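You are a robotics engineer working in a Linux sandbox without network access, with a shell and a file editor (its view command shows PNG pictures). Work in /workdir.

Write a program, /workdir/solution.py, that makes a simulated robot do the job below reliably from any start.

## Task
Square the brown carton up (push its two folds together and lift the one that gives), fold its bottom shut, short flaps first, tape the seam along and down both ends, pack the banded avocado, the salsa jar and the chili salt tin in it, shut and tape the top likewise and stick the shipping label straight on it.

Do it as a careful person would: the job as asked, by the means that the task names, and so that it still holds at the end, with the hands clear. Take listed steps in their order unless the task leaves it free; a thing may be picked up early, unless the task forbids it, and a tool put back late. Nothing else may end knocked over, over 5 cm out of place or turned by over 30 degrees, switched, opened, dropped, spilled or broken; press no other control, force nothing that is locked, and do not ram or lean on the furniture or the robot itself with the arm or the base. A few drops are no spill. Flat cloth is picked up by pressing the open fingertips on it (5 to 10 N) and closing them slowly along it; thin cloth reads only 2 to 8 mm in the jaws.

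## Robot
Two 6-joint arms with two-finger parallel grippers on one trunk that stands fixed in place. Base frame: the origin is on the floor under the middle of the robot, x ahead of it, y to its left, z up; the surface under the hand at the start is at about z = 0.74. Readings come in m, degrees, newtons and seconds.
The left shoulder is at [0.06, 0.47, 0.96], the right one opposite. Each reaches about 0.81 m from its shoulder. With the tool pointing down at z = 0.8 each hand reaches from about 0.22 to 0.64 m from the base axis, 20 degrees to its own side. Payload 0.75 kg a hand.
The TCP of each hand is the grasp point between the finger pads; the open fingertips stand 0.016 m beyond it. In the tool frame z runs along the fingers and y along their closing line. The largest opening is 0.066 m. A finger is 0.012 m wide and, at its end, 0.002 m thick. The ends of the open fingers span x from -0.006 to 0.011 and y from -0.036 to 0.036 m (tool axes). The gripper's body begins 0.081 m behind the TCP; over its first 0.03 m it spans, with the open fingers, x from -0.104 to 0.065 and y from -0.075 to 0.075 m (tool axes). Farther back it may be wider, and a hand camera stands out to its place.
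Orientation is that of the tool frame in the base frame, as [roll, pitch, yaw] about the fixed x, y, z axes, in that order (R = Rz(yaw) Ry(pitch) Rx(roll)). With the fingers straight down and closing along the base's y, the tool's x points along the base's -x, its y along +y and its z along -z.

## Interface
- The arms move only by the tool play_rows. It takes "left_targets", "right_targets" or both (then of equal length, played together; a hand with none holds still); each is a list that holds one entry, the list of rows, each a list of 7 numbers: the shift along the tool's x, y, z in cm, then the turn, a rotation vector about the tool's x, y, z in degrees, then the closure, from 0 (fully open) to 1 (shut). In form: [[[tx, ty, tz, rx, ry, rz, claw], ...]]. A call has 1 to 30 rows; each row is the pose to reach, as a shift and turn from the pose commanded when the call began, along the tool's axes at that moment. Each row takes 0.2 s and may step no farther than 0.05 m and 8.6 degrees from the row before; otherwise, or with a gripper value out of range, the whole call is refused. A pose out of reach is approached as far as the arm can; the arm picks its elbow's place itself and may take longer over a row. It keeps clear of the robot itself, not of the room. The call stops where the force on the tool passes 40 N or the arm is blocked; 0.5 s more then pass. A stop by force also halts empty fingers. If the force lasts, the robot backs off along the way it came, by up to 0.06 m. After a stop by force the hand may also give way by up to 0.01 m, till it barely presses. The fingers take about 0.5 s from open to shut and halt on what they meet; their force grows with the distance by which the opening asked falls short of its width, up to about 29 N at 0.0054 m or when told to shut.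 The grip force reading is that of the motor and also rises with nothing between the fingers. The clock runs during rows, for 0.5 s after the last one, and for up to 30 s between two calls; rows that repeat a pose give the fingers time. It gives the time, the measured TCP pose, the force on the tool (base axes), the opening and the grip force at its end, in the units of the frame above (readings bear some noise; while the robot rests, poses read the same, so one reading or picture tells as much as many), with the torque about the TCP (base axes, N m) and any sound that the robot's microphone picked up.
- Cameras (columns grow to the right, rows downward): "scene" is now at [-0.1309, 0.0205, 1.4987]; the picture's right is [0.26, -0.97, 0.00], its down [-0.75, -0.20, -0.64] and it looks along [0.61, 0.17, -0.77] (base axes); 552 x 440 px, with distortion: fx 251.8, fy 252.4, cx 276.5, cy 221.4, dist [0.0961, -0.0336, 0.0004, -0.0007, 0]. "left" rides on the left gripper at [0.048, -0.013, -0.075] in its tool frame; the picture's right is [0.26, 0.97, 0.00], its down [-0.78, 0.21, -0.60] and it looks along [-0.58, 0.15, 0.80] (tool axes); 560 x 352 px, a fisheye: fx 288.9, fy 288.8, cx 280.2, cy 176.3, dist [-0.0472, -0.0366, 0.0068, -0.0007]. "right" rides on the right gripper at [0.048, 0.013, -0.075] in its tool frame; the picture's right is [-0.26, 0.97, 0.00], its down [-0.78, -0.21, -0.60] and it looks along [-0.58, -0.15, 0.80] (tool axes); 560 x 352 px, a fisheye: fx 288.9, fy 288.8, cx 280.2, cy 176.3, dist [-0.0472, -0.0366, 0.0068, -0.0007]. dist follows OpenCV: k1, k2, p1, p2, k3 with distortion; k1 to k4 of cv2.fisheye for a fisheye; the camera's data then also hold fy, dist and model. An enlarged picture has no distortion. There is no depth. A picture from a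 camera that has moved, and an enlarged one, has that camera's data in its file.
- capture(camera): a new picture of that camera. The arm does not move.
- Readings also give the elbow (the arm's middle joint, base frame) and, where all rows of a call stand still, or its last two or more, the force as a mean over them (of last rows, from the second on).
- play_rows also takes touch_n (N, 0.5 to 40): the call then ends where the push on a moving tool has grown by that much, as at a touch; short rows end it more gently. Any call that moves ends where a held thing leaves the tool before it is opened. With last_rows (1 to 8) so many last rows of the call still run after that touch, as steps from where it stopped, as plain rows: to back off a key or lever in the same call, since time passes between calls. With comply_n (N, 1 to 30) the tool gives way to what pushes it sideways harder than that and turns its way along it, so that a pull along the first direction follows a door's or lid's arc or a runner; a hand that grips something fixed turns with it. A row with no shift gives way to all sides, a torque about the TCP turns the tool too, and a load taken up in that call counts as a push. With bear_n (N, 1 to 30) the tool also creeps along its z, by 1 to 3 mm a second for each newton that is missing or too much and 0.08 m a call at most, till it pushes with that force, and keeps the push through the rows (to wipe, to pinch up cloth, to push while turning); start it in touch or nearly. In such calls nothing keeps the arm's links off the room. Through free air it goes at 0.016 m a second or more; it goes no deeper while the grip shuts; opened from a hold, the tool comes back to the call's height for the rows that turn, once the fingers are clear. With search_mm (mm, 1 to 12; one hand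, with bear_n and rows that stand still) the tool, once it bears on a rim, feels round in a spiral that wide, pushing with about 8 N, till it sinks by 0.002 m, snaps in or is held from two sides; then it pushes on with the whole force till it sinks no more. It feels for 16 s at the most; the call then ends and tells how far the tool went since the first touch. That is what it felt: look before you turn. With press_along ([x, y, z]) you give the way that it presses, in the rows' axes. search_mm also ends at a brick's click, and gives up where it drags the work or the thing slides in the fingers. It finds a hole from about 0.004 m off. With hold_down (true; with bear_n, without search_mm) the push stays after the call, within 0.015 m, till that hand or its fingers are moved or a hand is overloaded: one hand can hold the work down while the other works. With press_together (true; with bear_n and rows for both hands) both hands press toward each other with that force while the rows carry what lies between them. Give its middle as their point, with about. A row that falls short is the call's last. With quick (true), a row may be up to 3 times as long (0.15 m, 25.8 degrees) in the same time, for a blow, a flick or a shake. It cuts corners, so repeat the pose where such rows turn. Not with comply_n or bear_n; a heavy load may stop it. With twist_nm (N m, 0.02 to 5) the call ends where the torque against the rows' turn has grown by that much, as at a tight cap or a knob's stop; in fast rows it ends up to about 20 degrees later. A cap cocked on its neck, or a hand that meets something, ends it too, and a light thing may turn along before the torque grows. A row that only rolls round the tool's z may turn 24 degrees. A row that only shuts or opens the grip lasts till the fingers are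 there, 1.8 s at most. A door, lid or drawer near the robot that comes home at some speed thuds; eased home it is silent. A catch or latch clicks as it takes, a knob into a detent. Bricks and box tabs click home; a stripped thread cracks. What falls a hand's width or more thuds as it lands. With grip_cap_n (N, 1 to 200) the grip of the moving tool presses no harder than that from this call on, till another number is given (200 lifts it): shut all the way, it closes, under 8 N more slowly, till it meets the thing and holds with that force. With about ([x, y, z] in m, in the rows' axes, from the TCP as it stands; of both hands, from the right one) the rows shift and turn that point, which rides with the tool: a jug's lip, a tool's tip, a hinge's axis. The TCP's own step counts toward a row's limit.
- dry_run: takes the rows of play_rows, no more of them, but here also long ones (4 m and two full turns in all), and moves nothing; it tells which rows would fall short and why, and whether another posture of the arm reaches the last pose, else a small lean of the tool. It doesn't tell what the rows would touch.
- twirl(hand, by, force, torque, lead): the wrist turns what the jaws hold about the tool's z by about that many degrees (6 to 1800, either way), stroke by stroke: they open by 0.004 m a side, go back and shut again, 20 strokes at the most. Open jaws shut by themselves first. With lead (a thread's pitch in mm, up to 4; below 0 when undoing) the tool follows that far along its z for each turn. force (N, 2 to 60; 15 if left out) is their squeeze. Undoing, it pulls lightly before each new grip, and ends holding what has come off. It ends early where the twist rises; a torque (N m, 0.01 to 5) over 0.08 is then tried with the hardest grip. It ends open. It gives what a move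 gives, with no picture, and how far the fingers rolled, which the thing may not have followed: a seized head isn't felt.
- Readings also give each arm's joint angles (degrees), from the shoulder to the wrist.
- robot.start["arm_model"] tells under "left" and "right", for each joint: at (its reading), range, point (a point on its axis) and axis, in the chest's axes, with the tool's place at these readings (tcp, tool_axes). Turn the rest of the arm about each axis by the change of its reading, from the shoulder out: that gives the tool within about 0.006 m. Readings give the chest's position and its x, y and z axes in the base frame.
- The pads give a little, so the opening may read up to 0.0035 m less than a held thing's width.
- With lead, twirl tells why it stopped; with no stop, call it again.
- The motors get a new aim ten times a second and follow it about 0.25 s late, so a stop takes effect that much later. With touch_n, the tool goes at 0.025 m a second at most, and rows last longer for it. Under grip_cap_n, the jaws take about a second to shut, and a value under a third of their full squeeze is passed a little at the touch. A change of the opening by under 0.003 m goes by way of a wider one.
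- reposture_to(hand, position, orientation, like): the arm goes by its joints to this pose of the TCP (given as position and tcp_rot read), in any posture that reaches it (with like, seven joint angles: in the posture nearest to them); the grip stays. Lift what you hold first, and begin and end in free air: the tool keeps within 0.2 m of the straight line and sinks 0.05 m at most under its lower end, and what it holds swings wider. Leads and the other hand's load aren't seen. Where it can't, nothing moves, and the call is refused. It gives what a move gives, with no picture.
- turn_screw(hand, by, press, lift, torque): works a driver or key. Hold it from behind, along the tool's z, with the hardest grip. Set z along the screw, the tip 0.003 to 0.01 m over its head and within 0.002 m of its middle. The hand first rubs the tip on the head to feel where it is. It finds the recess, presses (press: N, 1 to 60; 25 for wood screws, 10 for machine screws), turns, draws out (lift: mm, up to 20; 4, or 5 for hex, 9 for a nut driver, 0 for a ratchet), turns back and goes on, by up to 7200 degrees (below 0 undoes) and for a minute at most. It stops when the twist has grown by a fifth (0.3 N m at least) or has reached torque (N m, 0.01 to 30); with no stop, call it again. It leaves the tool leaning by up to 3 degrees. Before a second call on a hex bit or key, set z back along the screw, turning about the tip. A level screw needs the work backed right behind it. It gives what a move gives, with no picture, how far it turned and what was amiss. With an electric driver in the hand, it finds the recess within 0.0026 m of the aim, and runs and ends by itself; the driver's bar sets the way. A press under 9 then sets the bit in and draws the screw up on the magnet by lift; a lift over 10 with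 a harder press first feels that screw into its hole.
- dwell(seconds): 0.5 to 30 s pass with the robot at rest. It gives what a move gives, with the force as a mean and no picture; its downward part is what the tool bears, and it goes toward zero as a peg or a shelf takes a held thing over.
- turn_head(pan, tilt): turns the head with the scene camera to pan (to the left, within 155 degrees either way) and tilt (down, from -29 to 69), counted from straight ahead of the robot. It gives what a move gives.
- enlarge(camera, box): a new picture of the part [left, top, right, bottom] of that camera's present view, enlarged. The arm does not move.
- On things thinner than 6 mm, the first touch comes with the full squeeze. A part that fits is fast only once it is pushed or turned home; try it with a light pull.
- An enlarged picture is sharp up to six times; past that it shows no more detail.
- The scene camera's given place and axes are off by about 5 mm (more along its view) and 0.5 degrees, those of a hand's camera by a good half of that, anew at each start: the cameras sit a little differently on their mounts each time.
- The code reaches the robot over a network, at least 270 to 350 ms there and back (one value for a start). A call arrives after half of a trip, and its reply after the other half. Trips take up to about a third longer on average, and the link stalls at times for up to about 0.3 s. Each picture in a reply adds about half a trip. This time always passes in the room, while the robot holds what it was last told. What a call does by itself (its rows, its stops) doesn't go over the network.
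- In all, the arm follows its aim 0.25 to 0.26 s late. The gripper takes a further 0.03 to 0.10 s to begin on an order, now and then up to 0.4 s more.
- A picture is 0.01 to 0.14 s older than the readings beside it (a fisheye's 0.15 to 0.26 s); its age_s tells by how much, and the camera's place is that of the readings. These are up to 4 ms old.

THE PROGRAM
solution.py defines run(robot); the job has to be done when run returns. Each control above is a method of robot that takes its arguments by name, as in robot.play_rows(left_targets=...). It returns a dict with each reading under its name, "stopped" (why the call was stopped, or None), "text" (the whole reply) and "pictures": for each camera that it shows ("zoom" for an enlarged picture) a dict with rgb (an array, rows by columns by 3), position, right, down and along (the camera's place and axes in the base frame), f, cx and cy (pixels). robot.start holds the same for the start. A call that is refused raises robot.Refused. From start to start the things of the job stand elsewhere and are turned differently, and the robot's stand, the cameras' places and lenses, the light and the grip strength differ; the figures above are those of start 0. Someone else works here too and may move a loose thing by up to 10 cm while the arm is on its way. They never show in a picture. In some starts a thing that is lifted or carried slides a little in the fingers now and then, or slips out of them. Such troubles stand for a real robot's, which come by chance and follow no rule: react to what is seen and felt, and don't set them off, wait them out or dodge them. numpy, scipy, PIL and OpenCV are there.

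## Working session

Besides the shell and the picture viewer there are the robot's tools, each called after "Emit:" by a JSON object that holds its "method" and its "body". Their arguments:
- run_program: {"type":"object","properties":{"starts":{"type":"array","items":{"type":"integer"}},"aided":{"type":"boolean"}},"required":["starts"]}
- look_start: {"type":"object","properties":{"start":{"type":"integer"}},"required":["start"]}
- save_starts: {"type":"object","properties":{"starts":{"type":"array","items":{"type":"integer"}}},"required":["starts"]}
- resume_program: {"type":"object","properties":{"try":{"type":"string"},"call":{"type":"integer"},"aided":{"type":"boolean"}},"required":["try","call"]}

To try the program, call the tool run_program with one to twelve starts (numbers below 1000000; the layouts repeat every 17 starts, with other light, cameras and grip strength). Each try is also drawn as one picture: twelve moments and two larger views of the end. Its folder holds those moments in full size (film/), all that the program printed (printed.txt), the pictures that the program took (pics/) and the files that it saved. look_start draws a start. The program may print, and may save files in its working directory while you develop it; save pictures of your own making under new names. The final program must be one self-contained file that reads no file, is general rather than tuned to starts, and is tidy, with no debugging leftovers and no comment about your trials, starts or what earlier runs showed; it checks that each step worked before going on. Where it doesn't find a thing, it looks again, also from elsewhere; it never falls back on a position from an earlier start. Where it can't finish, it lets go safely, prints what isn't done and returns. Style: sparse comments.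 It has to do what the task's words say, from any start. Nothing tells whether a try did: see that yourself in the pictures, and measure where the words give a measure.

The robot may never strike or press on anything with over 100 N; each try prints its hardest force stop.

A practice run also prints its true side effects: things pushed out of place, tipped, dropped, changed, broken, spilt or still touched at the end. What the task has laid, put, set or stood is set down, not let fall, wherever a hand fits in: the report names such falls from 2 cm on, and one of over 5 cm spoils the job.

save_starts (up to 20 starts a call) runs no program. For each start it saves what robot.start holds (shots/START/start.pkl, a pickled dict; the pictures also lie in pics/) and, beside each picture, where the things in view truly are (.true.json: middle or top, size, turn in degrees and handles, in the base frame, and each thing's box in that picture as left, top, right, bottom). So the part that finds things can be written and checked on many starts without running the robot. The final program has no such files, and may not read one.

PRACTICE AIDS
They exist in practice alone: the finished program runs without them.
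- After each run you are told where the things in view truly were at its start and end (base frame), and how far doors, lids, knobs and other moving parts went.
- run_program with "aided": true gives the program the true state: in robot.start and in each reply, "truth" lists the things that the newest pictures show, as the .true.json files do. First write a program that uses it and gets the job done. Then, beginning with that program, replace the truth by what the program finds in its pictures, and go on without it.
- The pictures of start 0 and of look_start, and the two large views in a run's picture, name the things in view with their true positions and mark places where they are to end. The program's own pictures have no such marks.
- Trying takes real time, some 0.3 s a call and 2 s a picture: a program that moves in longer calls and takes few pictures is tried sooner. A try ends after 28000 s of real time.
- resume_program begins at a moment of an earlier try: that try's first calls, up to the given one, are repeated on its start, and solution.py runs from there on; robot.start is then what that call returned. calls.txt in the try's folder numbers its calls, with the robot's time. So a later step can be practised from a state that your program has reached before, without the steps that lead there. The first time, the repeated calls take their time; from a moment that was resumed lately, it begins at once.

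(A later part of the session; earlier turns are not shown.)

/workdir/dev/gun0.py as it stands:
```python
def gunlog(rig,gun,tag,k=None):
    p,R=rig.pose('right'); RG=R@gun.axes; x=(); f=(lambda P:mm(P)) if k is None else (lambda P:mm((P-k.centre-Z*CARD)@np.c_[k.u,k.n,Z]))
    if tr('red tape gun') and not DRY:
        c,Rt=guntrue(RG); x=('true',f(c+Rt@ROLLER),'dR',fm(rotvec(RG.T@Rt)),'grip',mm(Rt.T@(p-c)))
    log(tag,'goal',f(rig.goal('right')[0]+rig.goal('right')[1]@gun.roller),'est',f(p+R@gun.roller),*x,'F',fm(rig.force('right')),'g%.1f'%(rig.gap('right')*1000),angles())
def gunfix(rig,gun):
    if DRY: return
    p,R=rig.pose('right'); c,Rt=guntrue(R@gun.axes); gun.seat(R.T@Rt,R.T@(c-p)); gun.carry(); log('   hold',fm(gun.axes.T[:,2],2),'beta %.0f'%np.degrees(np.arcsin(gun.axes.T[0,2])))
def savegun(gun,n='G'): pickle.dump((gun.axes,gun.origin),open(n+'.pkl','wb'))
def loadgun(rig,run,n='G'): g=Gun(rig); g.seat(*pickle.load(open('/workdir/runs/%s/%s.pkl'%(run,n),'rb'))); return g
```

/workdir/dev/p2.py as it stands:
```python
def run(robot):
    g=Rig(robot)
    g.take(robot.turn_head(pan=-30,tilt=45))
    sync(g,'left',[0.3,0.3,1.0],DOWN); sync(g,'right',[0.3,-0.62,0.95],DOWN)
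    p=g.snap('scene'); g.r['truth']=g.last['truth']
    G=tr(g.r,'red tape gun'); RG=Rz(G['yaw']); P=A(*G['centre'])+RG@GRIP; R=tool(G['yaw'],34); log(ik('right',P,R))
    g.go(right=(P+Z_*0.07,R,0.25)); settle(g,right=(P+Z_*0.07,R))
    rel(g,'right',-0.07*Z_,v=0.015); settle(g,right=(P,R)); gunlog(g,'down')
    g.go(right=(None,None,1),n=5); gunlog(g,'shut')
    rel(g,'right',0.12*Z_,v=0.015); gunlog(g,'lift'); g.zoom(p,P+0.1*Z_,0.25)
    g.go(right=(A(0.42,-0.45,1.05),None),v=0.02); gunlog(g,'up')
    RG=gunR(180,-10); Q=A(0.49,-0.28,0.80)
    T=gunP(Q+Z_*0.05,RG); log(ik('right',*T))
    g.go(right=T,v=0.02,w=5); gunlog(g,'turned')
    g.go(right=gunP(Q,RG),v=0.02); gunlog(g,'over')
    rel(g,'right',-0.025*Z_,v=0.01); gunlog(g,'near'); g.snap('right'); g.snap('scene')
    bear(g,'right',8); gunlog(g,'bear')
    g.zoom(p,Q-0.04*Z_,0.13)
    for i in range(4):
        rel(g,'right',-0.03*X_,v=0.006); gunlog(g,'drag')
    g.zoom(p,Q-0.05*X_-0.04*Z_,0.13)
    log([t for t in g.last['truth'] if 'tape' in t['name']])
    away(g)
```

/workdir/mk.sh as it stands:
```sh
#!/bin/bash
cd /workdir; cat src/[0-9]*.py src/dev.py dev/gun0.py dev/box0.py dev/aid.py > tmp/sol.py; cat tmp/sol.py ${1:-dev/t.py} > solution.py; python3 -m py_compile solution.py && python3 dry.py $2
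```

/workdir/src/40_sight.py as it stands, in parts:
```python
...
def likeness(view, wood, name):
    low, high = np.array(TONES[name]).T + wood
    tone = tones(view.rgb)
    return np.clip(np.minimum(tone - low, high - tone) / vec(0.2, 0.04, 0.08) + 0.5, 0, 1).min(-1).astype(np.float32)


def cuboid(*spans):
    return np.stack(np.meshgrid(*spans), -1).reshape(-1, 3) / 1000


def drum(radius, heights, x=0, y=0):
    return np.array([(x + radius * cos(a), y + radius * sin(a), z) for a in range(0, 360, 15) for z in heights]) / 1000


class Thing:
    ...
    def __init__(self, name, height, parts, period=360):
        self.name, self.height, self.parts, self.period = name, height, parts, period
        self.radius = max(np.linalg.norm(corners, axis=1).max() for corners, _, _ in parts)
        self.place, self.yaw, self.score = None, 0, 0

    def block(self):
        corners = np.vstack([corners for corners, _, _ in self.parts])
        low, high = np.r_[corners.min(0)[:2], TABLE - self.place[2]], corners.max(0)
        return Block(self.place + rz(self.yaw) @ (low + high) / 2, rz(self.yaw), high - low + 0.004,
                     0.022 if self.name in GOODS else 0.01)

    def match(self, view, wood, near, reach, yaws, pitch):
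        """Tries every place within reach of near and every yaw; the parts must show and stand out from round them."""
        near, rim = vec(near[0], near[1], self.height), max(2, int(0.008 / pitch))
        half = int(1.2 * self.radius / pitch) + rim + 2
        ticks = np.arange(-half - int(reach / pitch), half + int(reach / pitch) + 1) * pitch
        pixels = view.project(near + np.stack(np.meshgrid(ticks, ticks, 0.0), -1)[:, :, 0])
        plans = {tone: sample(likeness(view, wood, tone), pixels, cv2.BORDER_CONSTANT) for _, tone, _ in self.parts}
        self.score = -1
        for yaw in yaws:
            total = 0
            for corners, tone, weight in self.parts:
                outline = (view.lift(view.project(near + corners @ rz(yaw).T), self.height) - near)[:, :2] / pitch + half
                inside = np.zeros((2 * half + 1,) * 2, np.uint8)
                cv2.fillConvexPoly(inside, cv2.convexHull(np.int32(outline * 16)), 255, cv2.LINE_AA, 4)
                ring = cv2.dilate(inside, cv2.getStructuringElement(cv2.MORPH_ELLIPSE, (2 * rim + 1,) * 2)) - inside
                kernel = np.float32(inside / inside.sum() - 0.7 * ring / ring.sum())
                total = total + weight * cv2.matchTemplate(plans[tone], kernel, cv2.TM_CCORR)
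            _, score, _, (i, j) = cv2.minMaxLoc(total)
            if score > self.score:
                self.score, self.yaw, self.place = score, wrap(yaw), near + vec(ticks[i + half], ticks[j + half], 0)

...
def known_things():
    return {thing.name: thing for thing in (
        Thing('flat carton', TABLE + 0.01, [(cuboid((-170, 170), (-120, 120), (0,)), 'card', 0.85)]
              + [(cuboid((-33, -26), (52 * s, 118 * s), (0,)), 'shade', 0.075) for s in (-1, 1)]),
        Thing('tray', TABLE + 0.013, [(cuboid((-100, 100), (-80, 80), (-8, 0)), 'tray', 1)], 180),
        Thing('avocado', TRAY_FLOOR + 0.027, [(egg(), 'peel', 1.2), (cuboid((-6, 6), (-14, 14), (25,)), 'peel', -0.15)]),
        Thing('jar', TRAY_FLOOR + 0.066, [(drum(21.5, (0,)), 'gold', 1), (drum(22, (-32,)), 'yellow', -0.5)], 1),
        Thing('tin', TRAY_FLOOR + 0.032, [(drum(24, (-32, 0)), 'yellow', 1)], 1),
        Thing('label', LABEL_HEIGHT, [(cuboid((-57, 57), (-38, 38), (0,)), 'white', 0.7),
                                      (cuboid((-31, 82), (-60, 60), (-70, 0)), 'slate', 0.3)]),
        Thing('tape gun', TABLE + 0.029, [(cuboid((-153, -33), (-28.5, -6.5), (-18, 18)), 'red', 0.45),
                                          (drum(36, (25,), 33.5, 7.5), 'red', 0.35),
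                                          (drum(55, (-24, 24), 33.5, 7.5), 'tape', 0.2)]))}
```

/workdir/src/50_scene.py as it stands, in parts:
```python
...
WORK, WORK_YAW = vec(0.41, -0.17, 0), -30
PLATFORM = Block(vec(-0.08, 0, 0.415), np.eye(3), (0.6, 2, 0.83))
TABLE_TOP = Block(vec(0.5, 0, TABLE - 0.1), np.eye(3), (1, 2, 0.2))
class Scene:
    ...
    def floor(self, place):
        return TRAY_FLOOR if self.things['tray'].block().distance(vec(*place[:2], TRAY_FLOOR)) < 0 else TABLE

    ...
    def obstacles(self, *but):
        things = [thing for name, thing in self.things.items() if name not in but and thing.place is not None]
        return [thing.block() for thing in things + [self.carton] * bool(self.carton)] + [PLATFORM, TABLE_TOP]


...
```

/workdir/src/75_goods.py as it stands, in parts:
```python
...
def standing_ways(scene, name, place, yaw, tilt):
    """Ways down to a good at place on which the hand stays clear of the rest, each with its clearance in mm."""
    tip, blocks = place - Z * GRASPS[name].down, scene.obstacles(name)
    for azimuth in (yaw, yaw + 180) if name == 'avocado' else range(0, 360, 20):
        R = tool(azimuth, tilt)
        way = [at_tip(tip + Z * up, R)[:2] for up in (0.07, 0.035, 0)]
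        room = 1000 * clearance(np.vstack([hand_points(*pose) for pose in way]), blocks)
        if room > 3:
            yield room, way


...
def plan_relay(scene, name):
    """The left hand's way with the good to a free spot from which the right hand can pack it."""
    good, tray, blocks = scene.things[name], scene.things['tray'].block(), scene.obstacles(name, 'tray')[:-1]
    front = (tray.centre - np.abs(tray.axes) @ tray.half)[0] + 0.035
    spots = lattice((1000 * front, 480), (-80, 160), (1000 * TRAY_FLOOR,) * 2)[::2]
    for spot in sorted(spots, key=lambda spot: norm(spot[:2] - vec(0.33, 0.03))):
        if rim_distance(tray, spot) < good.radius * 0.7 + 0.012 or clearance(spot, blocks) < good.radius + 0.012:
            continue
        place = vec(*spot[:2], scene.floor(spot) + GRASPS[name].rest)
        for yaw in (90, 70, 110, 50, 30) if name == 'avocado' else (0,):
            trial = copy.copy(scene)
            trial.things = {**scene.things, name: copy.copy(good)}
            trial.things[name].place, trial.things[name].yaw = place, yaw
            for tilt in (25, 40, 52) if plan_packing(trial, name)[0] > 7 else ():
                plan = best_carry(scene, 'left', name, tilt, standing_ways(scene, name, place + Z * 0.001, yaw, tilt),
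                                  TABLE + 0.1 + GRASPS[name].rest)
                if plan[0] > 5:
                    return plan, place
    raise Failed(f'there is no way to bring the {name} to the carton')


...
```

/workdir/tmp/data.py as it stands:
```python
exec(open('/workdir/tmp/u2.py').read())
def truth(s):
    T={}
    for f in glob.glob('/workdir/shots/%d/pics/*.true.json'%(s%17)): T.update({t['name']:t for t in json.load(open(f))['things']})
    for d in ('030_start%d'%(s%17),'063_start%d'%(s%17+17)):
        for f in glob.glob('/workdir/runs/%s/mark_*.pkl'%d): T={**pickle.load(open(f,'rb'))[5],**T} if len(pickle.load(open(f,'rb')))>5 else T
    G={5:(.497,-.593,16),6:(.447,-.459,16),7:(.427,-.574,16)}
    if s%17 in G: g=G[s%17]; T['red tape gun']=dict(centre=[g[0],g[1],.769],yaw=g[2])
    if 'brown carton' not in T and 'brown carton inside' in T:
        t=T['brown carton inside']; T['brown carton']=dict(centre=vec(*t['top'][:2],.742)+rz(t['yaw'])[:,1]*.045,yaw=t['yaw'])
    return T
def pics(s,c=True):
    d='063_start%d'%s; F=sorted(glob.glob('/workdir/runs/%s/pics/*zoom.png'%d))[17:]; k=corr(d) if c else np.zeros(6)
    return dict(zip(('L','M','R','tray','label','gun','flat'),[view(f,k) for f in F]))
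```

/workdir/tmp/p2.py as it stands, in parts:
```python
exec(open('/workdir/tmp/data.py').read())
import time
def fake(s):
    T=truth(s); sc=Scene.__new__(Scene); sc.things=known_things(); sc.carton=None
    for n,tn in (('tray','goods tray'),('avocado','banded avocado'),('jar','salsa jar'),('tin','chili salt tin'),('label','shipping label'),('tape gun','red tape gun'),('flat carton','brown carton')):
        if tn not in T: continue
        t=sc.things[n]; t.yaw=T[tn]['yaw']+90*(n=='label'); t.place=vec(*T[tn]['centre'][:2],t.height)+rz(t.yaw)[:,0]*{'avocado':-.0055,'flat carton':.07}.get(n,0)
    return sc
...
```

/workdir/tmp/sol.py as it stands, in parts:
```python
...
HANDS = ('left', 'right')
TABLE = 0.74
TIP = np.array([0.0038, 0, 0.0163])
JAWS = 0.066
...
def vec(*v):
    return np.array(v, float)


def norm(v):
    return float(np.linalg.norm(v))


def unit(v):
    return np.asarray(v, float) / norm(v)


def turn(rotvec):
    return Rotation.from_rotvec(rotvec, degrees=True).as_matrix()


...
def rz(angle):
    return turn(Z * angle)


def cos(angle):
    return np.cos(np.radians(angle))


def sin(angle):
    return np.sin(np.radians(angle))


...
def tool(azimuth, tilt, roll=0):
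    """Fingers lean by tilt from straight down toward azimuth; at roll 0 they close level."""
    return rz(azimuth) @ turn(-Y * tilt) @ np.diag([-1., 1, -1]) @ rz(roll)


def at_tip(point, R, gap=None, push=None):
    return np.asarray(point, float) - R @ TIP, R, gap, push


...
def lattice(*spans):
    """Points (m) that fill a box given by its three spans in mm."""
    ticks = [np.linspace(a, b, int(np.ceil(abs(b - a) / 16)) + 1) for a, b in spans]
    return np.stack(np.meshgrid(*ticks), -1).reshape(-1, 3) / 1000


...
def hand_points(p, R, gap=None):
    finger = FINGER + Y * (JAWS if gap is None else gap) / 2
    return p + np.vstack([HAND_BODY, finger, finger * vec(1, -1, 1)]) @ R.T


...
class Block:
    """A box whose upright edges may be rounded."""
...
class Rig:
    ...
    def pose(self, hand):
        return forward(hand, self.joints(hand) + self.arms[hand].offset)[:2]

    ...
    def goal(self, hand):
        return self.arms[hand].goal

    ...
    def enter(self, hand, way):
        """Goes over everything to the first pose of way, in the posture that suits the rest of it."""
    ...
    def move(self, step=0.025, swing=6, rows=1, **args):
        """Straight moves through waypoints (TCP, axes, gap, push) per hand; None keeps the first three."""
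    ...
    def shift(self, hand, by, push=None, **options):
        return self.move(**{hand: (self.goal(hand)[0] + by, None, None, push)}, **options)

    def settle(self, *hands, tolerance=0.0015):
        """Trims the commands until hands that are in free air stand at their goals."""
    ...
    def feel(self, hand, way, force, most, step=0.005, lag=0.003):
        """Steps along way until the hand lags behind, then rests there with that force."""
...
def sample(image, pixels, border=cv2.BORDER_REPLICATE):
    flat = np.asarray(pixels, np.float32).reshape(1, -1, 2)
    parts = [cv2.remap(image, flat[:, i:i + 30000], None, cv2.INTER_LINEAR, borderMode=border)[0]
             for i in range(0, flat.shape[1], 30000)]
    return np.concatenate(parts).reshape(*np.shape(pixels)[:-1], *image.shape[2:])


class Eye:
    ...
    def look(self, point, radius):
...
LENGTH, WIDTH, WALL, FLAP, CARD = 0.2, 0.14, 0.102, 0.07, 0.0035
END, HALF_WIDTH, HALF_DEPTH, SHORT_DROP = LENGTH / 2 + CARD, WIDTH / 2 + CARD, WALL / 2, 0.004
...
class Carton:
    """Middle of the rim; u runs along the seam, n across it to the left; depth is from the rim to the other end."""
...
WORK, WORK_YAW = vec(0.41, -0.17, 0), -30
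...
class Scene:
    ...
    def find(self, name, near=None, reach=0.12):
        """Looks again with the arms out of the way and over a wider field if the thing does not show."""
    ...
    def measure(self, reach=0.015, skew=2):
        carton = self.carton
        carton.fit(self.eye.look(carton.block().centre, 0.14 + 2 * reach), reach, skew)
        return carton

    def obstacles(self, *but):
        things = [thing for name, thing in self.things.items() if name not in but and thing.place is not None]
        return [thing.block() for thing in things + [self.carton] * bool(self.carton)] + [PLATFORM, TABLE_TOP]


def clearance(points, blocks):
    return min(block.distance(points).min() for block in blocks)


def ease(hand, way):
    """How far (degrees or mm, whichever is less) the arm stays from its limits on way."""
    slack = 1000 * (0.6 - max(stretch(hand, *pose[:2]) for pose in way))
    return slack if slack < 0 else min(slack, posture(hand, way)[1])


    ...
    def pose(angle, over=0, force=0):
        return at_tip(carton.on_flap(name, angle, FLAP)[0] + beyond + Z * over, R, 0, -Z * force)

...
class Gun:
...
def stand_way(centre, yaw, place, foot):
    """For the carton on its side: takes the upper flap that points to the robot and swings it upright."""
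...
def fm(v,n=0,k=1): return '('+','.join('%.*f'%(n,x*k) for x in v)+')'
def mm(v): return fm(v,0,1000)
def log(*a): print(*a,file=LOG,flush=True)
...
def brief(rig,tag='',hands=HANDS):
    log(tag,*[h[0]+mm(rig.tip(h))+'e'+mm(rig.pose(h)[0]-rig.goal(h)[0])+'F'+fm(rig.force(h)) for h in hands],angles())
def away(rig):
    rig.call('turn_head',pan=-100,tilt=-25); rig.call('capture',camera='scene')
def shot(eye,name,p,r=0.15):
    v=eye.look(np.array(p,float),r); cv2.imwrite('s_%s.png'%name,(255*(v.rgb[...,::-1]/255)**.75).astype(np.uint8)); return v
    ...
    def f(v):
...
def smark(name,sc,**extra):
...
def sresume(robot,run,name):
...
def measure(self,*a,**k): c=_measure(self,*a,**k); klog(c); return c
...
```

View /workdir/tmp/m.png

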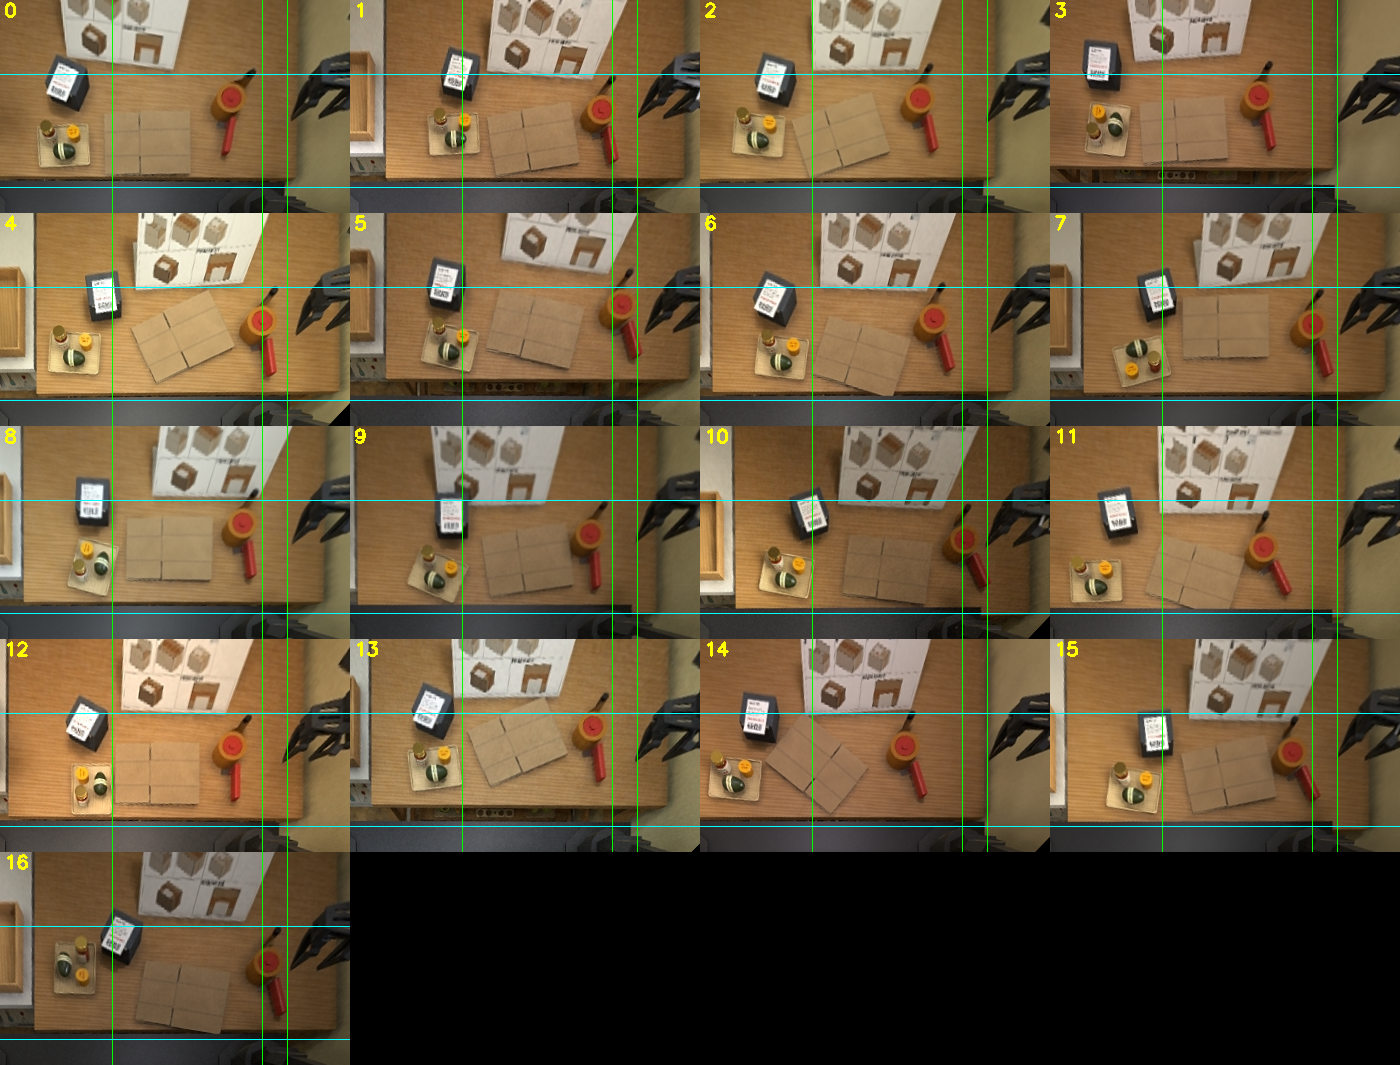

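```bash
cd /workdir
python3 - <<'EOF'
import re
p='/workdir/tmp/data.py'; s=open(p).read()
s=s.replace("G={5:(.497,-.593,16),","G={9:(.421,-.494,4),10:(.421,-.6,24),11:(.395,-.406,26),12:(.446,-.469,0),13:(.519,-.506,7),14:(.443,-.361,18),15:(.421,-.516,25),16:(.426,-.591,14),5:(.497,-.593,16),")
open(p,'w').write(s)
EOF
cat tmp/h.py tmp/off.py
cat > src/55_square.py <<'EOF'


# ---------------------------------------------------------------- the flat carton

FOLD, FLAT_WIDTH, FLAT_TOP = 0.17, 0.12, TABLE + 0.011
FLAT_RIM = np.array([p for p in lattice((-170, 170), (-120, 120), (0, 0)) if abs(p[0]) > 0.169 or abs(p[1]) > 0.119])
ANCHOR_GAP, SLIDE = 0.014, 0.06


def anchor_pose(fold, yaw, angle=0, push=None):
    """The left fingertips at the left fold; as the walls rise to angle they lean back and follow the carton."""
    tip = fold + rz(yaw)[:, 0] * np.interp(angle, (35, 75), (0, SLIDE)) + Z * np.interp(angle, (30, 45, 90), (0, 0.004, 0.01))
    return at_tip(tip, tool(yaw, np.interp(angle, (55, 85), (21, 42))), JAWS, push)


def lifter_pose(fold, yaw, angle=0, push=None):
    """The right fingertips at the right fold, which swings up round the right wall's foot."""
    u = rz(yaw)[:, 0]
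    tip = fold + u * (np.interp(angle, (35, 75), (0, SLIDE)) + WIDTH * (cos(angle) - 1)) + Z * WIDTH * sin(angle)
    return at_tip(tip, tool(yaw + 180, 35, 90), 0.011, push)


def squaring_ways(place, yaw):
    u = rz(yaw)[:, 0]
    left, right = (vec(*place[:2], TABLE + 0.005) + u * s * (FOLD + ANCHOR_GAP) for s in (-1, 1))
    return {'left': [anchor_pose(left + Z * 0.05, yaw)] + [anchor_pose(left, yaw, a) for a in (0, 60, 85)],
            'right': [lifter_pose(right + Z * 0.05, yaw)] + [lifter_pose(right, yaw, a) for a in (0, 30, 60, 90, 125)]}


def lying_centre(place, yaw):
    return vec(*place[:2], TABLE + HALF_WIDTH) + rz(yaw)[:, 0] * (SLIDE + LENGTH / 2 - FOLD)


def squaring_room(blocks, place, yaw, enough=-1):
    """The least margin (mm or degrees) of carton, hands and arms for squaring the carton up at a place."""
    ways = squaring_ways(place, yaw)
    tests = (lambda: 1000 * clearance(place + FLAT_RIM @ rz(yaw).T, blocks) - 5,
             lambda: 1000 * clearance(np.vstack([hand_points(*pose[:3]) for pose in ways['left']]), blocks),
             lambda: 1000 * clearance(np.vstack([hand_points(*pose[:3]) for pose in ways['right'][:3]]), blocks),
             lambda: ease('left', ways['left']), lambda: ease('right', ways['right']),
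             lambda: ease('right', stand_way(lying_centre(place, yaw), yaw, WORK, HALF_DEPTH + FLAP)))
    room = []
    for test in tests:
        room.append(test())
        if room[-1] < enough:
            break
    return room
EOF
./mk.sh >/dev/null; cat > tmp/p3.py <<'EOF'
exec(open('/workdir/tmp/p2.py').read().split("if __name__")[0])
LEAF=Block(vec(.72,-.3,.9),np.eye(3),(.2,1,.4)); PL=Block(vec(-.11,0,.415),np.eye(3),(.6,2,.83))
for s in range(17):
    sc=fake(s); f=sc.things['flat carton']; B=sc.obstacles('flat carton')[:-2]+[LEAF,PL]
    print(s,mm(f.place[:2]),'%.0f'%f.yaw,'now',fm(squaring_room(B,f.place,f.yaw,-999)),end=' | ')
    for park in (0,1):
        if park: g=sc.things['tape gun']; g.place=vec(.44,min(g.place[1],-.55),g.place[2]); g.yaw=5; B=sc.obstacles('flat carton')[:-2]+[LEAF,PL]
        y0=f.yaw if f.yaw<0 else -90
        C=[(vec(x,y,f.place[2]),y0+d) for x in np.arange(.35,.52,.01) for y in np.arange(-.36,0,.01) for d in ((0,) if f.yaw<0 else (0,10,20))]
        C.sort(key=lambda c:norm(c[0]-f.place)); best=(-99,)
        for p,y in C:
            r=squaring_room(B,p,y,best[0])
            if min(r)>best[0]: best=(min(r),p,y,r)
            if best[0]>12: break
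        print(mm(best[1]-f.place)[:-3],'%.0f'%best[2],fm(best[3]),end=' | ',flush=True)
        if best[0]>12: break
    print()
EOF
time python3 tmp/p3.py
```

```text
import pickle,sys,glob
exec(open('/workdir/tmp/off.py').read())
def hist(run):
    f=open('/workdir/runs/%s/hist.pkl'%run,'rb'); H=[]
    while 1:
        try: H.append(pickle.load(f))
        except EOFError: return H
import os; os.environ['OFFLINE']='1'
exec(open('/workdir/tmp/sol.py').read())
def dense_finger():
    L=((-1.5,9.1,.7,16.3),(-6.5,11.4,7.5,2),(-11.6,13.6,14,-12),(-19,20,18,-30),(-26,26,22,-48),(-26,26,24,-68)); P=[]
    for a,b in zip(L,L[1:]):
        for t in np.linspace(0,1,5):
            x0,x1,y,z=np.array(a)*(1-t)+np.array(b)*t
            P+=[(x,yy,z) for x in np.linspace(x0,x1,4) for yy in(0,y)]
    return np.array(P)/1000
DF=dense_finger()
def fingers(p,R,gap=0):
    f=DF+Y*gap/2; return p+np.vstack([f,f*vec(1,-1,1)])@R.T
def body(p,R): return p+HAND_BODY@R.T
def blocks(k,ang):
    B={}
    for n in('near','far','left','right'):
        h,i=k.hinge(n); w=np.cross(Z,i); L=WIDTH if n in('near','far') else LENGTH+.006; a=ang.get(n,0)
        B[n+' wall']=Block(h-i*.0015-Z*.05,np.c_[i,w,Z],(.003,L,.1))
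        r=i*sin(a)+Z*cos(a); B[n]=Block(h+r*.035-np.cross(w,r)*.0015,np.c_[np.cross(w,r),w,r],(.003,L,.07))
    return B
def clear(pts,B): 
    d={n:b.distance(pts).min() for n,b in B.items()}; n=min(d,key=d.get); return d[n],n
0 (364,-135) -89 now (42,8,-24,27,42,31) | (26,75 -89 (-10,-9,-4,31,38,31) | (6,-5 -89 (52,14,36,26,41,31) | 
1 (385,-275) -81 now (19,-2,-27,3,34,21) | (5,255 -81 (-6,-6,72,30,33,31) | (5,255 -81 (-6,-6,72,30,33,31) | 
2 (401,-112) -72 now (12,17,-24,6,28,31) | (-11,42 -72 (-10,-5,-8,10,29,31) | (9,-38 -72 (38,44,12,14,28,31) | 
3 (426,-78) -86 now (24,-6,-24,27,34,31) | (-76,48 -86 (-10,-7,-9,30,39,31) | (4,-52 -86 (53,12,41,22,34,31) | 
4 (451,-264) -65 now (-16,70,-56,-2,16,10) | (-61,84 -65 (14,33,4,25,26,26) | (-61,74 -65 (14,33,4,23,26,24) | 
5 (476,-272) -104 now (-19,12,-17,-100,38,31) | (-116,32 -104 (7,2,38,-1,33,31) | (-116,32 -104 (7,2,-1,-1,33,31) | 
6 (370,-179) -107 now (10,7,-15,10,30,31) | (-20,-1 -107 (-9,11,-6,13,26,31) | (0,-1 -107 (11,8,12,10,30,31) | 
7 (489,-247) -89 now (3,-26,-24,-45,28,31) | (-119,27 -89 (11,-9,-8,15,41,31) | (-139,87 -89 (-10,-8,42,25,43,31) | 
8 (440,-215) -91 now (21,0,-24,2,36,31) | (-90,195 -91 (-10,-8,94,36,41,31) | (10,45 -91 (-10,-10,1,11,35,31) | 
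9 (391,-263) -82 now (-15,13,-27,5,35,24) | (-1,113 -82 (-17,-14,-15,25,36,31) | (-41,73 -82 (-10,-8,-3,24,40,31) | 
10 (370,-299) -97 now (20,22,-24,-36,42,30) | (-20,59 -97 (8,20,14,8,39,31) | (-20,69 -97 (0,18,1,11,38,31) | 
11 (341,-133) -108 now (-20,22,-23,19,24,31) | (19,43 -108 (-2,-8,1,22,31,31) | (29,-47 -108 (8,10,14,9,29,31) | 
12 (407,-185) -90 now (5,-18,-24,15,39,31) | (-47,165 -90 (-15,-16,72,36,40,31) | (33,5 -90 (-0,-5,-1,11,35,31) | 
13 (531,-220) -67 now (-55,21,-100,-10,-3,15) | (-121,60 -67 (-10,-8,-8,5,24,30) | (-151,20 -67 (-3,17,-4,22,28,23) | 
14 (443,-13) 51 now (-28,47,-36,-124,-305,-47) | (-93,3 -90 (20,2,1,35,40,31) | (-3,-47 -80 (15,18,18,30,28,31) | 
15 (397,-270) -79 now (-11,12,-27,3,32,21) | (-47,110 -79 (-12,-12,-12,14,38,31) | (-47,80 -79 (-7,-5,-2,20,38,31) | 
16 (361,-274) -100 now (18,5,-20,-18,40,31) | (-11,44 -100 (7,3,9,8,35,31) | (-11,44 -100 (7,3,1,8,35,31) | 
real	0m45.122s
user	0m45.216s
sys	0m0.080s
```

```bash
cd /workdir; python3 - <<'EOF'
p='/workdir/src/40_sight.py'; s=open(p).read()
old=s[s.index("    def block(self):"):s.index("    def match(self")]
new='''    def blocks(self):
        blocks = []
        for corners, _, _ in self.parts:
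            low, high = np.r_[corners.min(0)[:2], TABLE - self.place[2]], corners.max(0)
            size = high - low + 0.004
            blocks.append(Block(self.place + rz(self.yaw) @ (low + high) / 2, rz(self.yaw), size,
                                size[:2].min() / 2 if len(corners) > 8 else 0.004))
        return blocks

'''
s=s.replace(old,new)
s=s.replace("""(drum(55, (-24, 24), 33.5, 7.5), 'tape', 0.2)]))}""","""(drum(55, (-24, 24), 33.5, 7.5), 'tape', 0.2),
                                          (cuboid((85, 153), (-62, -25), (-29, 29)), 'slate', 0)]))}""")
s=s.replace("(drum(22, (-32,)), 'yellow', -0.5)], 1),","(drum(22, (-32,)), 'yellow', -0.5),\n                                          (drum(25, (-14,)), 'red', 0)], 1),")
s=s.replace("""        plans = {tone: sample(likeness(view, wood, tone), pixels, cv2.BORDER_CONSTANT) for _, tone, _ in self.parts}""","""        parts = [part for part in self.parts if part[2]]
        plans = {tone: sample(likeness(view, wood, tone), pixels, cv2.BORDER_CONSTANT) for _, tone, _ in parts}""")
s=s.replace("for corners, tone, weight in self.parts:","for corners, tone, weight in parts:")
s=s.replace("for corners, _, _ in parts)\n        self.place","for corners, _, weight in parts if weight)\n        self.place")
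open(p,'w').write(s)
p='/workdir/src/50_scene.py'; s=open(p).read()
s=s.replace("self.things['tray'].block().distance","self.things['tray'].blocks()[0].distance")
s=s.replace("""        return [thing.block() for thing in things + [self.carton] * bool(self.carton)] + [PLATFORM, TABLE_TOP]""","""        blocks = [block for thing in things for block in thing.blocks()] + [PLATFORM, LEAFLET, ROOM_WALL]
        return blocks + [self.carton.block()] if self.carton else blocks""")
s=s.replace("PLATFORM = Block(vec(-0.08, 0, 0.415), np.eye(3), (0.6, 2, 0.83))","""PLATFORM = Block(vec(-0.1, 0, 0.415), np.eye(3), (0.6, 2, 0.83))
LEAFLET = Block(vec(0.73, -0.3, 0.85), np.eye(3), (0.2, 0.8, 0.3))
ROOM_WALL = Block(vec(0.5, -0.79, 1), np.eye(3), (2, 0.2, 2))""")
open(p,'w').write(s)
p='/workdir/src/75_goods.py'; s=open(p).read()
s=s.replace("scene.obstacles(name)\n","scene.obstacles(name) + [TABLE_TOP]\n")
s=s.replace("scene.things['tray'].block(), scene.obstacles(name, 'tray')[:-1]","scene.things['tray'].blocks()[0], scene.obstacles(name, 'tray')")
open(p,'w').write(s)
p='/workdir/tmp/p3.py'; s=open(p).read()
s=s.replace("[:-2]+[LEAF,PL]","").replace("[:-3]","")
open(p,'w').write(s)
EOF
grep -n "block()" src/*.py; ./mk.sh >/dev/null; time python3 tmp/p3.py
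```

```text
src/50_scene.py:58:        carton.fit(self.eye.look(carton.block().centre, 0.14 + 2 * reach), reach, skew)
src/50_scene.py:64:        return blocks + [self.carton.block()] if self.carton else blocks
0 (364,-135) -89 now (36,10,-5,27,42,31) | (46,15,0) -89 (33,12,8,24,38,31) | (-4,-5,0) -89 (32,12,65,27,42,31) | 
1 (385,-275) -81 now (20,-2,-26,3,34,21) | (5,265,0) -81 (1,-4,82,30,32,31) | (-35,15,0) -81 (-0,1,-3,12,38,22) | 
2 (401,-112) -72 now (12,19,-23,6,28,31) | (-1,42,0) -72 (-10,-5,-9,12,27,31) | (19,-8,0) -72 (21,19,12,13,26,31) | 
3 (426,-78) -86 now (23,-6,-2,27,34,31) | (-76,-2,0) -86 (13,15,8,31,41,31) | (4,-52,0) -86 (63,12,42,22,34,31) | 
4 (451,-264) -65 now (-6,75,-46,-2,16,10) | (-51,44,0) -65 (14,33,4,17,24,20) | (-51,54,0) -65 (14,33,4,19,24,22) | 
5 (476,-272) -104 now (-9,22,22,-100,38,31) | (-116,32,0) -104 (-3,2,37,-1,33,31) | (-116,32,0) -104 (-3,2,37,-1,33,31) | 
6 (370,-179) -107 now (0,7,22,10,30,31) | (10,-1,0) -107 (10,7,18,8,32,31) | (10,-1,0) -107 (11,7,45,8,32,31) | 
7 (489,-247) -89 now (13,-19,-23,-45,28,31) | (-139,-23,0) -89 (22,4,13,6,42,28) | (-139,-23,0) -89 (22,4,8,6,42,28) | 
8 (440,-215) -91 now (20,3,-13,2,36,31) | (-80,-35,0) -91 (-4,-2,-4,8,42,31) | (-40,-15,0) -91 (35,-2,-1,7,39,31) | 
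9 (391,-263) -82 now (-4,21,-27,5,35,24) | (-41,-7,0) -82 (-5,24,-11,9,38,21) | (-41,13,0) -82 (3,17,2,14,39,25) | 
10 (370,-299) -97 now (26,30,21,-36,42,30) | (-10,69,0) -97 (14,9,32,9,40,31) | (-10,69,0) -97 (14,9,43,9,40,31) | 
11 (341,-133) -108 now (-30,22,3,19,24,31) | (29,3,0) -108 (-5,-5,22,16,30,31) | (39,-37,0) -108 (8,14,41,9,31,31) | 
12 (407,-185) -90 now (5,-18,-7,15,39,31) | (-17,-45,0) -90 (-0,-2,0,9,40,31) | (-17,-45,0) -90 (50,-2,4,9,40,31) | 
13 (531,-220) -67 now (-55,22,-100,-10,-3,15) | (-151,-80,0) -67 (-2,19,-7,-1,27,6) | (-121,10,0) -67 (10,12,2,18,24,24) | 
14 (443,-13) 51 now (-18,37,-36,-124,-305,-47) | (-63,-7,0) -90 (15,13,15,34,38,31) | 
15 (397,-270) -79 now (-1,13,-27,3,32,21) | (-47,110,0) -79 (-10,-12,-11,14,38,31) | (-47,60,0) -79 (-5,-0,-1,22,38,30) | 
16 (361,-274) -100 now (8,7,24,-18,40,31) | (-1,34,0) -100 (7,3,28,3,38,31) | (-1,34,0) -100 (7,3,33,3,38,31) | 
real	0m57.268s
user	0m57.377s
sys	0m0.052s
```

```bash
cd /workdir; python3 - <<'EOF'
p='/workdir/src/55_square.py'; s=open(p).read()
a=s.index("ANCHOR_GAP, SLIDE"); b=s.index("def lying_centre")
s=s[:a]+'''ANCHOR_GAP, SLIDE = 0.014, 0.04


def slid(angle):
    return np.interp(angle, (45, 80), (0, SLIDE))


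def anchor_pose(fold, yaw, angle=0, push=None):
    """The left fingertips at the left fold; as the wall rises to angle they climb it and lean back."""
    u = rz(yaw)[:, 0]
    tip = fold + u * slid(angle) + (u * cos(angle) + Z * sin(angle)) * np.interp(angle, (30, 45), (0, 0.033))
    return at_tip(tip, tool(yaw, np.interp(angle, (50, 80), (21, 33))), JAWS, push)


def lifter_pose(fold, yaw, angle=0, push=None):
    """The right fingertips at the right fold, which swings up round the right wall's foot."""
    tip = fold + rz(yaw)[:, 0] * (slid(angle) + WIDTH * (cos(angle) - 1)) + Z * WIDTH * sin(angle)
    return at_tip(tip, tool(yaw + 180, np.interp(angle, (15, 60), (17, 35)), 180), JAWS, push)


def squaring_ways(place, yaw):
    u = rz(yaw)[:, 0]
    left, right = (vec(*place[:2], TABLE + 0.003) + u * s * (FOLD + ANCHOR_GAP) for s in (-1, 1))
    return {'left': [anchor_pose(left + Z * 0.05, yaw)] + [anchor_pose(left, yaw, a) for a in (0, 45, 65, 90)],
            'right': [lifter_pose(right + Z * 0.05, yaw)] + [lifter_pose(right, yaw, a) for a in (0, 30, 60, 90, 125)]}


'''+s[b:]
s=s.replace("""    tests = (lambda: 1000 * clearance(place + FLAT_RIM @ rz(yaw).T, blocks) - 5,""","""    leaning = lattice((0, 140), (-120, 120), (0, 0)) @ turn(-Y * 128).T + X * (SLIDE - FOLD - CARD) - Z * 0.01
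    tests = (lambda: 1000 * clearance(place + np.vstack([FLAT_RIM, leaning]) @ rz(yaw).T, blocks) - 5,""")
open(p,'w').write(s)
p='/workdir/tmp/p3.py'; s=open(p).read()
s=s.replace("if best[0]>12","if best[0]>10").replace("min(g.place[1],-.55)","min(g.place[1],-.56)")
s=s.replace("for s in range(17):\n","def one(s):\n").replace(",end=' | ')",",end=' | ',file=O)").replace("flush=True)","file=O)").replace("    print()\n","    return O.getvalue()\n").replace("    sc=fake(s);","    O=io.StringIO(); sc=fake(s);")
s="import io,multiprocessing as mp\n"+s+"with mp.Pool() as P: print(*P.map(one,range(17)),sep='\\n')\n"
open(p,'w').write(s)
EOF
nproc; ./mk.sh >/dev/null; time python3 tmp/p3.py
```

```text
2
0 (364,-135) -89 now (36,9,24,30,46,31) | (-4,-5,0) -89 (32,11,25,30,47,31) | 
1 (385,-275) -81 now (20,-4,-14,6,41,24) | (-25,25,0) -81 (-1,-3,1,16,44,28) | (-25,5,0) -81 (5,5,7,11,44,24) | 
2 (401,-112) -72 now (12,18,17,34,33,31) | (-1,2,0) -72 (11,17,17,34,33,31) | 
3 (426,-78) -86 now (23,-4,1,30,37,31) | (-46,-32,0) -86 (24,11,17,32,43,31) | 
4 (451,-264) -65 now (-6,75,1,1,24,19) | (-21,24,0) -65 (14,62,15,13,28,22) | 
5 (476,-272) -104 now (-21,21,28,-99,42,31) | (-106,42,0) -104 (7,-2,40,1,35,31) | (-106,42,0) -104 (7,-2,40,1,35,31) | 
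6 (370,-179) -107 now (0,7,27,12,34,31) | (10,-1,0) -107 (10,7,25,10,36,31) | (10,-11,0) -107 (11,14,39,7,36,31) | 
7 (489,-247) -89 now (-6,-19,13,-43,33,31) | (-99,-3,0) -89 (5,6,18,7,45,31) | (-99,-3,0) -89 (5,6,18,7,45,31) | 
8 (440,-215) -91 now (20,3,-14,4,40,31) | (-20,5,0) -91 (15,-3,-2,10,43,31) | (-90,-55,0) -91 (22,13,24,7,44,31) | 
9 (391,-263) -82 now (-4,20,-28,8,41,28) | (-41,43,0) -82 (-2,-1,1,22,46,31) | (-11,3,0) -82 (13,18,12,10,42,28) | 
10 (370,-299) -97 now (26,30,11,-35,44,31) | (-10,49,0) -97 (7,15,50,6,40,31) | (-10,49,0) -97 (7,15,45,6,40,31) | 
11 (341,-133) -108 now (-30,22,-2,22,31,31) | (29,3,0) -108 (-5,-5,16,19,36,31) | (39,-37,0) -108 (8,14,35,11,36,31) | 
12 (407,-185) -90 now (5,-19,1,18,43,31) | (-57,-15,0) -90 (20,-3,23,22,44,31) | (-57,-85,0) -90 (25,10,24,8,45,31) | 
13 (531,-220) -67 now (-55,20,-65,-8,10,21) | (-101,0,0) -67 (18,19,17,17,29,27) | 
14 (443,-13) 51 now (-18,37,-28,-119,-258,-29) | (-23,-7,0) -70 (16,18,17,32,25,31) | 
15 (397,-270) -79 now (-1,13,-19,6,39,24) | (-37,40,0) -79 (-7,18,1,20,43,30) | (-27,-0,0) -79 (9,36,6,10,42,23) | 
16 (361,-274) -100 now (8,6,33,-16,38,31) | (-1,24,0) -100 (1,5,45,2,37,31) | (-1,24,0) -100 (1,5,40,2,37,31) | 
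real	0m24.332s
user	0m45.978s
sys	0m0.079s
```

```bash
cd /workdir; python3 - <<'EOF'
p='/workdir/src/55_square.py'; s=open(p).read()
s=s.replace("""    tip = fold + u * slid(angle) + (u * cos(angle) + Z * sin(angle)) * np.interp(angle, (30, 45), (0, 0.033))
    return at_tip(tip, tool(yaw, np.interp(angle, (50, 80), (21, 33))), JAWS, push)""","""    tip = fold + u * slid(angle) + (u * cos(angle + 6) + Z * sin(angle + 6)) * np.interp(angle, (28, 46), (0, 0.033))
    return at_tip(tip, tool(yaw, np.interp(angle, (50, 80), (21, 33))), 0, push)""")
s=s.replace("(17, 35)), 180), JAWS, push)","(17, 35)), 180), 0, push)")
s=s.replace("def squaring_ways(place, yaw):\n    u = rz(yaw)[:, 0]\n    left, right = (vec(*place[:2], TABLE + 0.003) + u * s * (FOLD + ANCHOR_GAP) for s in (-1, 1))",
"def squaring_ways(place, yaw, offset):\n    left, right = (vec(*place[:2], TABLE + 0.003) + rz(yaw) @ vec(s * (FOLD + ANCHOR_GAP), offset, 0) for s in (-1, 1))")
s=s.replace("def squaring_room(blocks, place, yaw, enough=-1):","def squaring_room(blocks, place, yaw, offset, enough=-1):").replace("ways = squaring_ways(place, yaw)\n","ways = squaring_ways(place, yaw, offset)\n")
open(p,'w').write(s)
p='/workdir/tmp/p3.py'; s=open(p).read()
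s=s.replace("f.place,f.yaw,-999","f.place,f.yaw,0,-999").replace("y0+d) for x","y0+d,o) for o in(0,-.03,.03) for x").replace("for p,y in C","for p,y,o in C").replace("B,p,y,best[0]","B,p,y,o,best[0]").replace("(min(r),p,y,r)","(min(r),p,y,r,o)").replace("'%.0f'%best[2],","'%.0f'%best[2],best[4],")
open(p,'w').write(s)
EOF
cat > dev/t.py <<'EOF'
def run(robot):
    sc,rig,eye=sresume(robot,'063_start19','cal')
    f=sc.find('flat carton',vec(.43,-.17),.22); yaw=f.yaw; u=rz(yaw)[:,0]; c=f.place
    W=squaring_ways(c,yaw,-.03)
    for h in HANDS: rig.enter(h,W[h])
    rig.move(**{h:(W[h][1][0]+Z*.01,) for h in HANDS},step=.01); rig.settle(*HANDS); eye.look(c,.35); brief(rig,'lo')
    log(rig.feel('right',-Z,2,.03,step=.004),rig.feel('left',-Z,2,.03,step=.004)); brief(rig,'down')
    rig.shift('left',0,-Z*20); A=rig.tip('left'); brief(rig,'anchor')
    rig.shift('right',Z*.0045); brief(rig,'up')
    log(rig.feel('right',-u,4,.08,step=.012,lag=.02)); brief(rig,'in')
    rig.shift('right',0,-u*14); brief(rig,'push')
    shot(eye,'0r',rig.tip('right'),.06); eye.look(c,.35)
    B=rig.goal('right')[0]+rig.goal('right')[1]@TIP; B=B+u*((rig.tip('right')-B)@u)
    for w in (3,6,10,18,28):
        r=u*cos(w)+Z*sin(w); d=unit(u*.2+r*.14); F=np.interp(w,(15,45,90),(14,11,7))
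        rig.move(right=lifter_pose(B,yaw,w,-d*F-r*np.interp(w,(6,15),(0,2))),left=anchor_pose(A,yaw,w,-Z*np.interp(w,(18,28),(20,8))+u*np.interp(w,(18,28),(0,6))),step=.003 if w<11 else .008); brief(rig,w)
    for w in (34,40,46,56,66,76,84,90):
        r=u*cos(w)+Z*sin(w); d=unit(u*.2+r*.14); F=np.interp(w,(15,45,90),(14,11,7))
        rig.move(right=lifter_pose(B,yaw,w,-d*F-r*2),left=anchor_pose(A,yaw,w,u*F*.9-Z*2),step=.008); brief(rig,w)
    shot(eye,'a',c+Z*.08,.25)
    rig.move(right=lifter_pose(B,yaw,92,-Z*14-u*5),rows=3); brief(rig,'press')
    rig.shift('left',-u*.012+Z*.005); rig.shift('left',-u*.05+Z*.12); brief(rig,'off'); rig.park('left')
    for w in (100,110,120,128):
        r=u*cos(w)+Z*sin(w); t=-u*sin(w)+Z*cos(w)
        rig.move(right=lifter_pose(B,yaw,w,-r*np.interp(w,(90,130),(14,6))+t*5),step=.008); brief(rig,w)
    shot(eye,'b',c+Z*.08,.25)
    rig.move(right=[lifter_pose(B+Z*.002,yaw,w) for w in (120,110,100,90,80)],step=.008); brief(rig,80)
    rig.shift('right',u*.03+Z*.05); rig.park('right'); brief(rig,'free')
    sc.things['flat carton'].place=None; sc.carton=k=Carton(lying_centre(c,yaw)-rz(yaw)[:,1]*HALF_DEPTH,yaw,WALL,True); k.skew=-7; log(mm(k.centre))
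    sc.measure(.02,5); shot(eye,'c',c+Z*.08,.25); smark('sq',sc)
    away(rig)
EOF
./mk.sh; time python3 tmp/p3.py
```

```text
calls 87
0 (364,-135) -89 now (36,9,24,30,46,31) | (-4,5,0) -89 0.03 (32,18,24,28,44,31) | 
1 (385,-275) -81 now (20,-4,-14,7,41,24) | (-15,5,0) -81 -0.03 (15,15,11,13,46,24) | 
2 (401,-112) -72 now (12,18,17,34,33,31) | (-1,2,0) -72 0 (11,17,17,34,33,31) | 
3 (426,-78) -86 now (23,-4,19,30,37,31) | (-26,-2,0) -86 -0.03 (24,12,24,35,43,31) | 
4 (451,-264) -65 now (-6,75,10,3,24,19) | (-21,14,0) -65 0 (14,62,17,11,28,21) | 
5 (476,-272) -104 now (-21,22,28,-97,42,31) | (-96,22,0) -104 -0.03 (17,6,21,3,32,31) | (-96,22,0) -104 -0.03 (17,6,21,3,32,31) | 
6 (370,-179) -107 now (0,12,27,13,34,31) | (10,-1,0) -107 0 (10,12,25,11,36,31) | 
7 (489,-247) -89 now (-6,-16,13,-40,33,31) | (-119,17,0) -89 0.03 (12,11,17,12,44,31) | 
8 (440,-215) -91 now (20,-1,1,6,40,31) | (-10,-5,0) -91 0 (24,2,1,7,42,31) | (-70,-55,0) -91 -0.03 (42,15,24,10,42,31) | 
9 (391,-263) -82 now (-4,20,-28,9,41,28) | (-31,13,0) -82 -0.03 (8,22,13,18,48,29) | (-1,3,0) -82 -0.03 (13,19,18,13,45,28) | 
10 (370,-299) -97 now (26,30,24,-32,44,31) | (-10,39,0) -97 -0.03 (14,24,26,11,34,31) | 
11 (341,-133) -108 now (-30,22,-2,22,31,31) | (39,13,0) -108 -0.03 (7,8,8,24,35,31) | (49,-37,0) -108 -0.03 (18,12,17,16,32,31) | 
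12 (407,-185) -90 now (5,-6,11,18,43,31) | (3,-25,0) -90 0 (20,-0,1,14,43,31) | (-57,-95,0) -90 -0.03 (25,19,24,11,39,31) | 
13 (531,-220) -67 now (-55,20,-65,-4,10,21) | (-101,0,0) -67 0 (18,27,12,18,29,27) | 
14 (443,-13) 51 now (-18,37,-25,-121,-258,-29) | (-23,3,0) -70 -0.03 (12,25,17,24,29,31) | 
15 (397,-270) -79 now (-1,13,-28,7,39,24) | (-37,-0,0) -79 -0.03 (-1,12,1,15,46,22) | (-17,-10,0) -79 -0.03 (11,31,13,10,44,21) | 
16 (361,-274) -100 now (8,6,33,-14,38,31) | (-1,14,0) -100 -0.03 (6,27,15,9,31,31) | (-1,14,0) -100 -0.03 (6,27,15,9,31,31) | 
real	0m34.982s
user	0m58.717s
sys	0m0.056s
```

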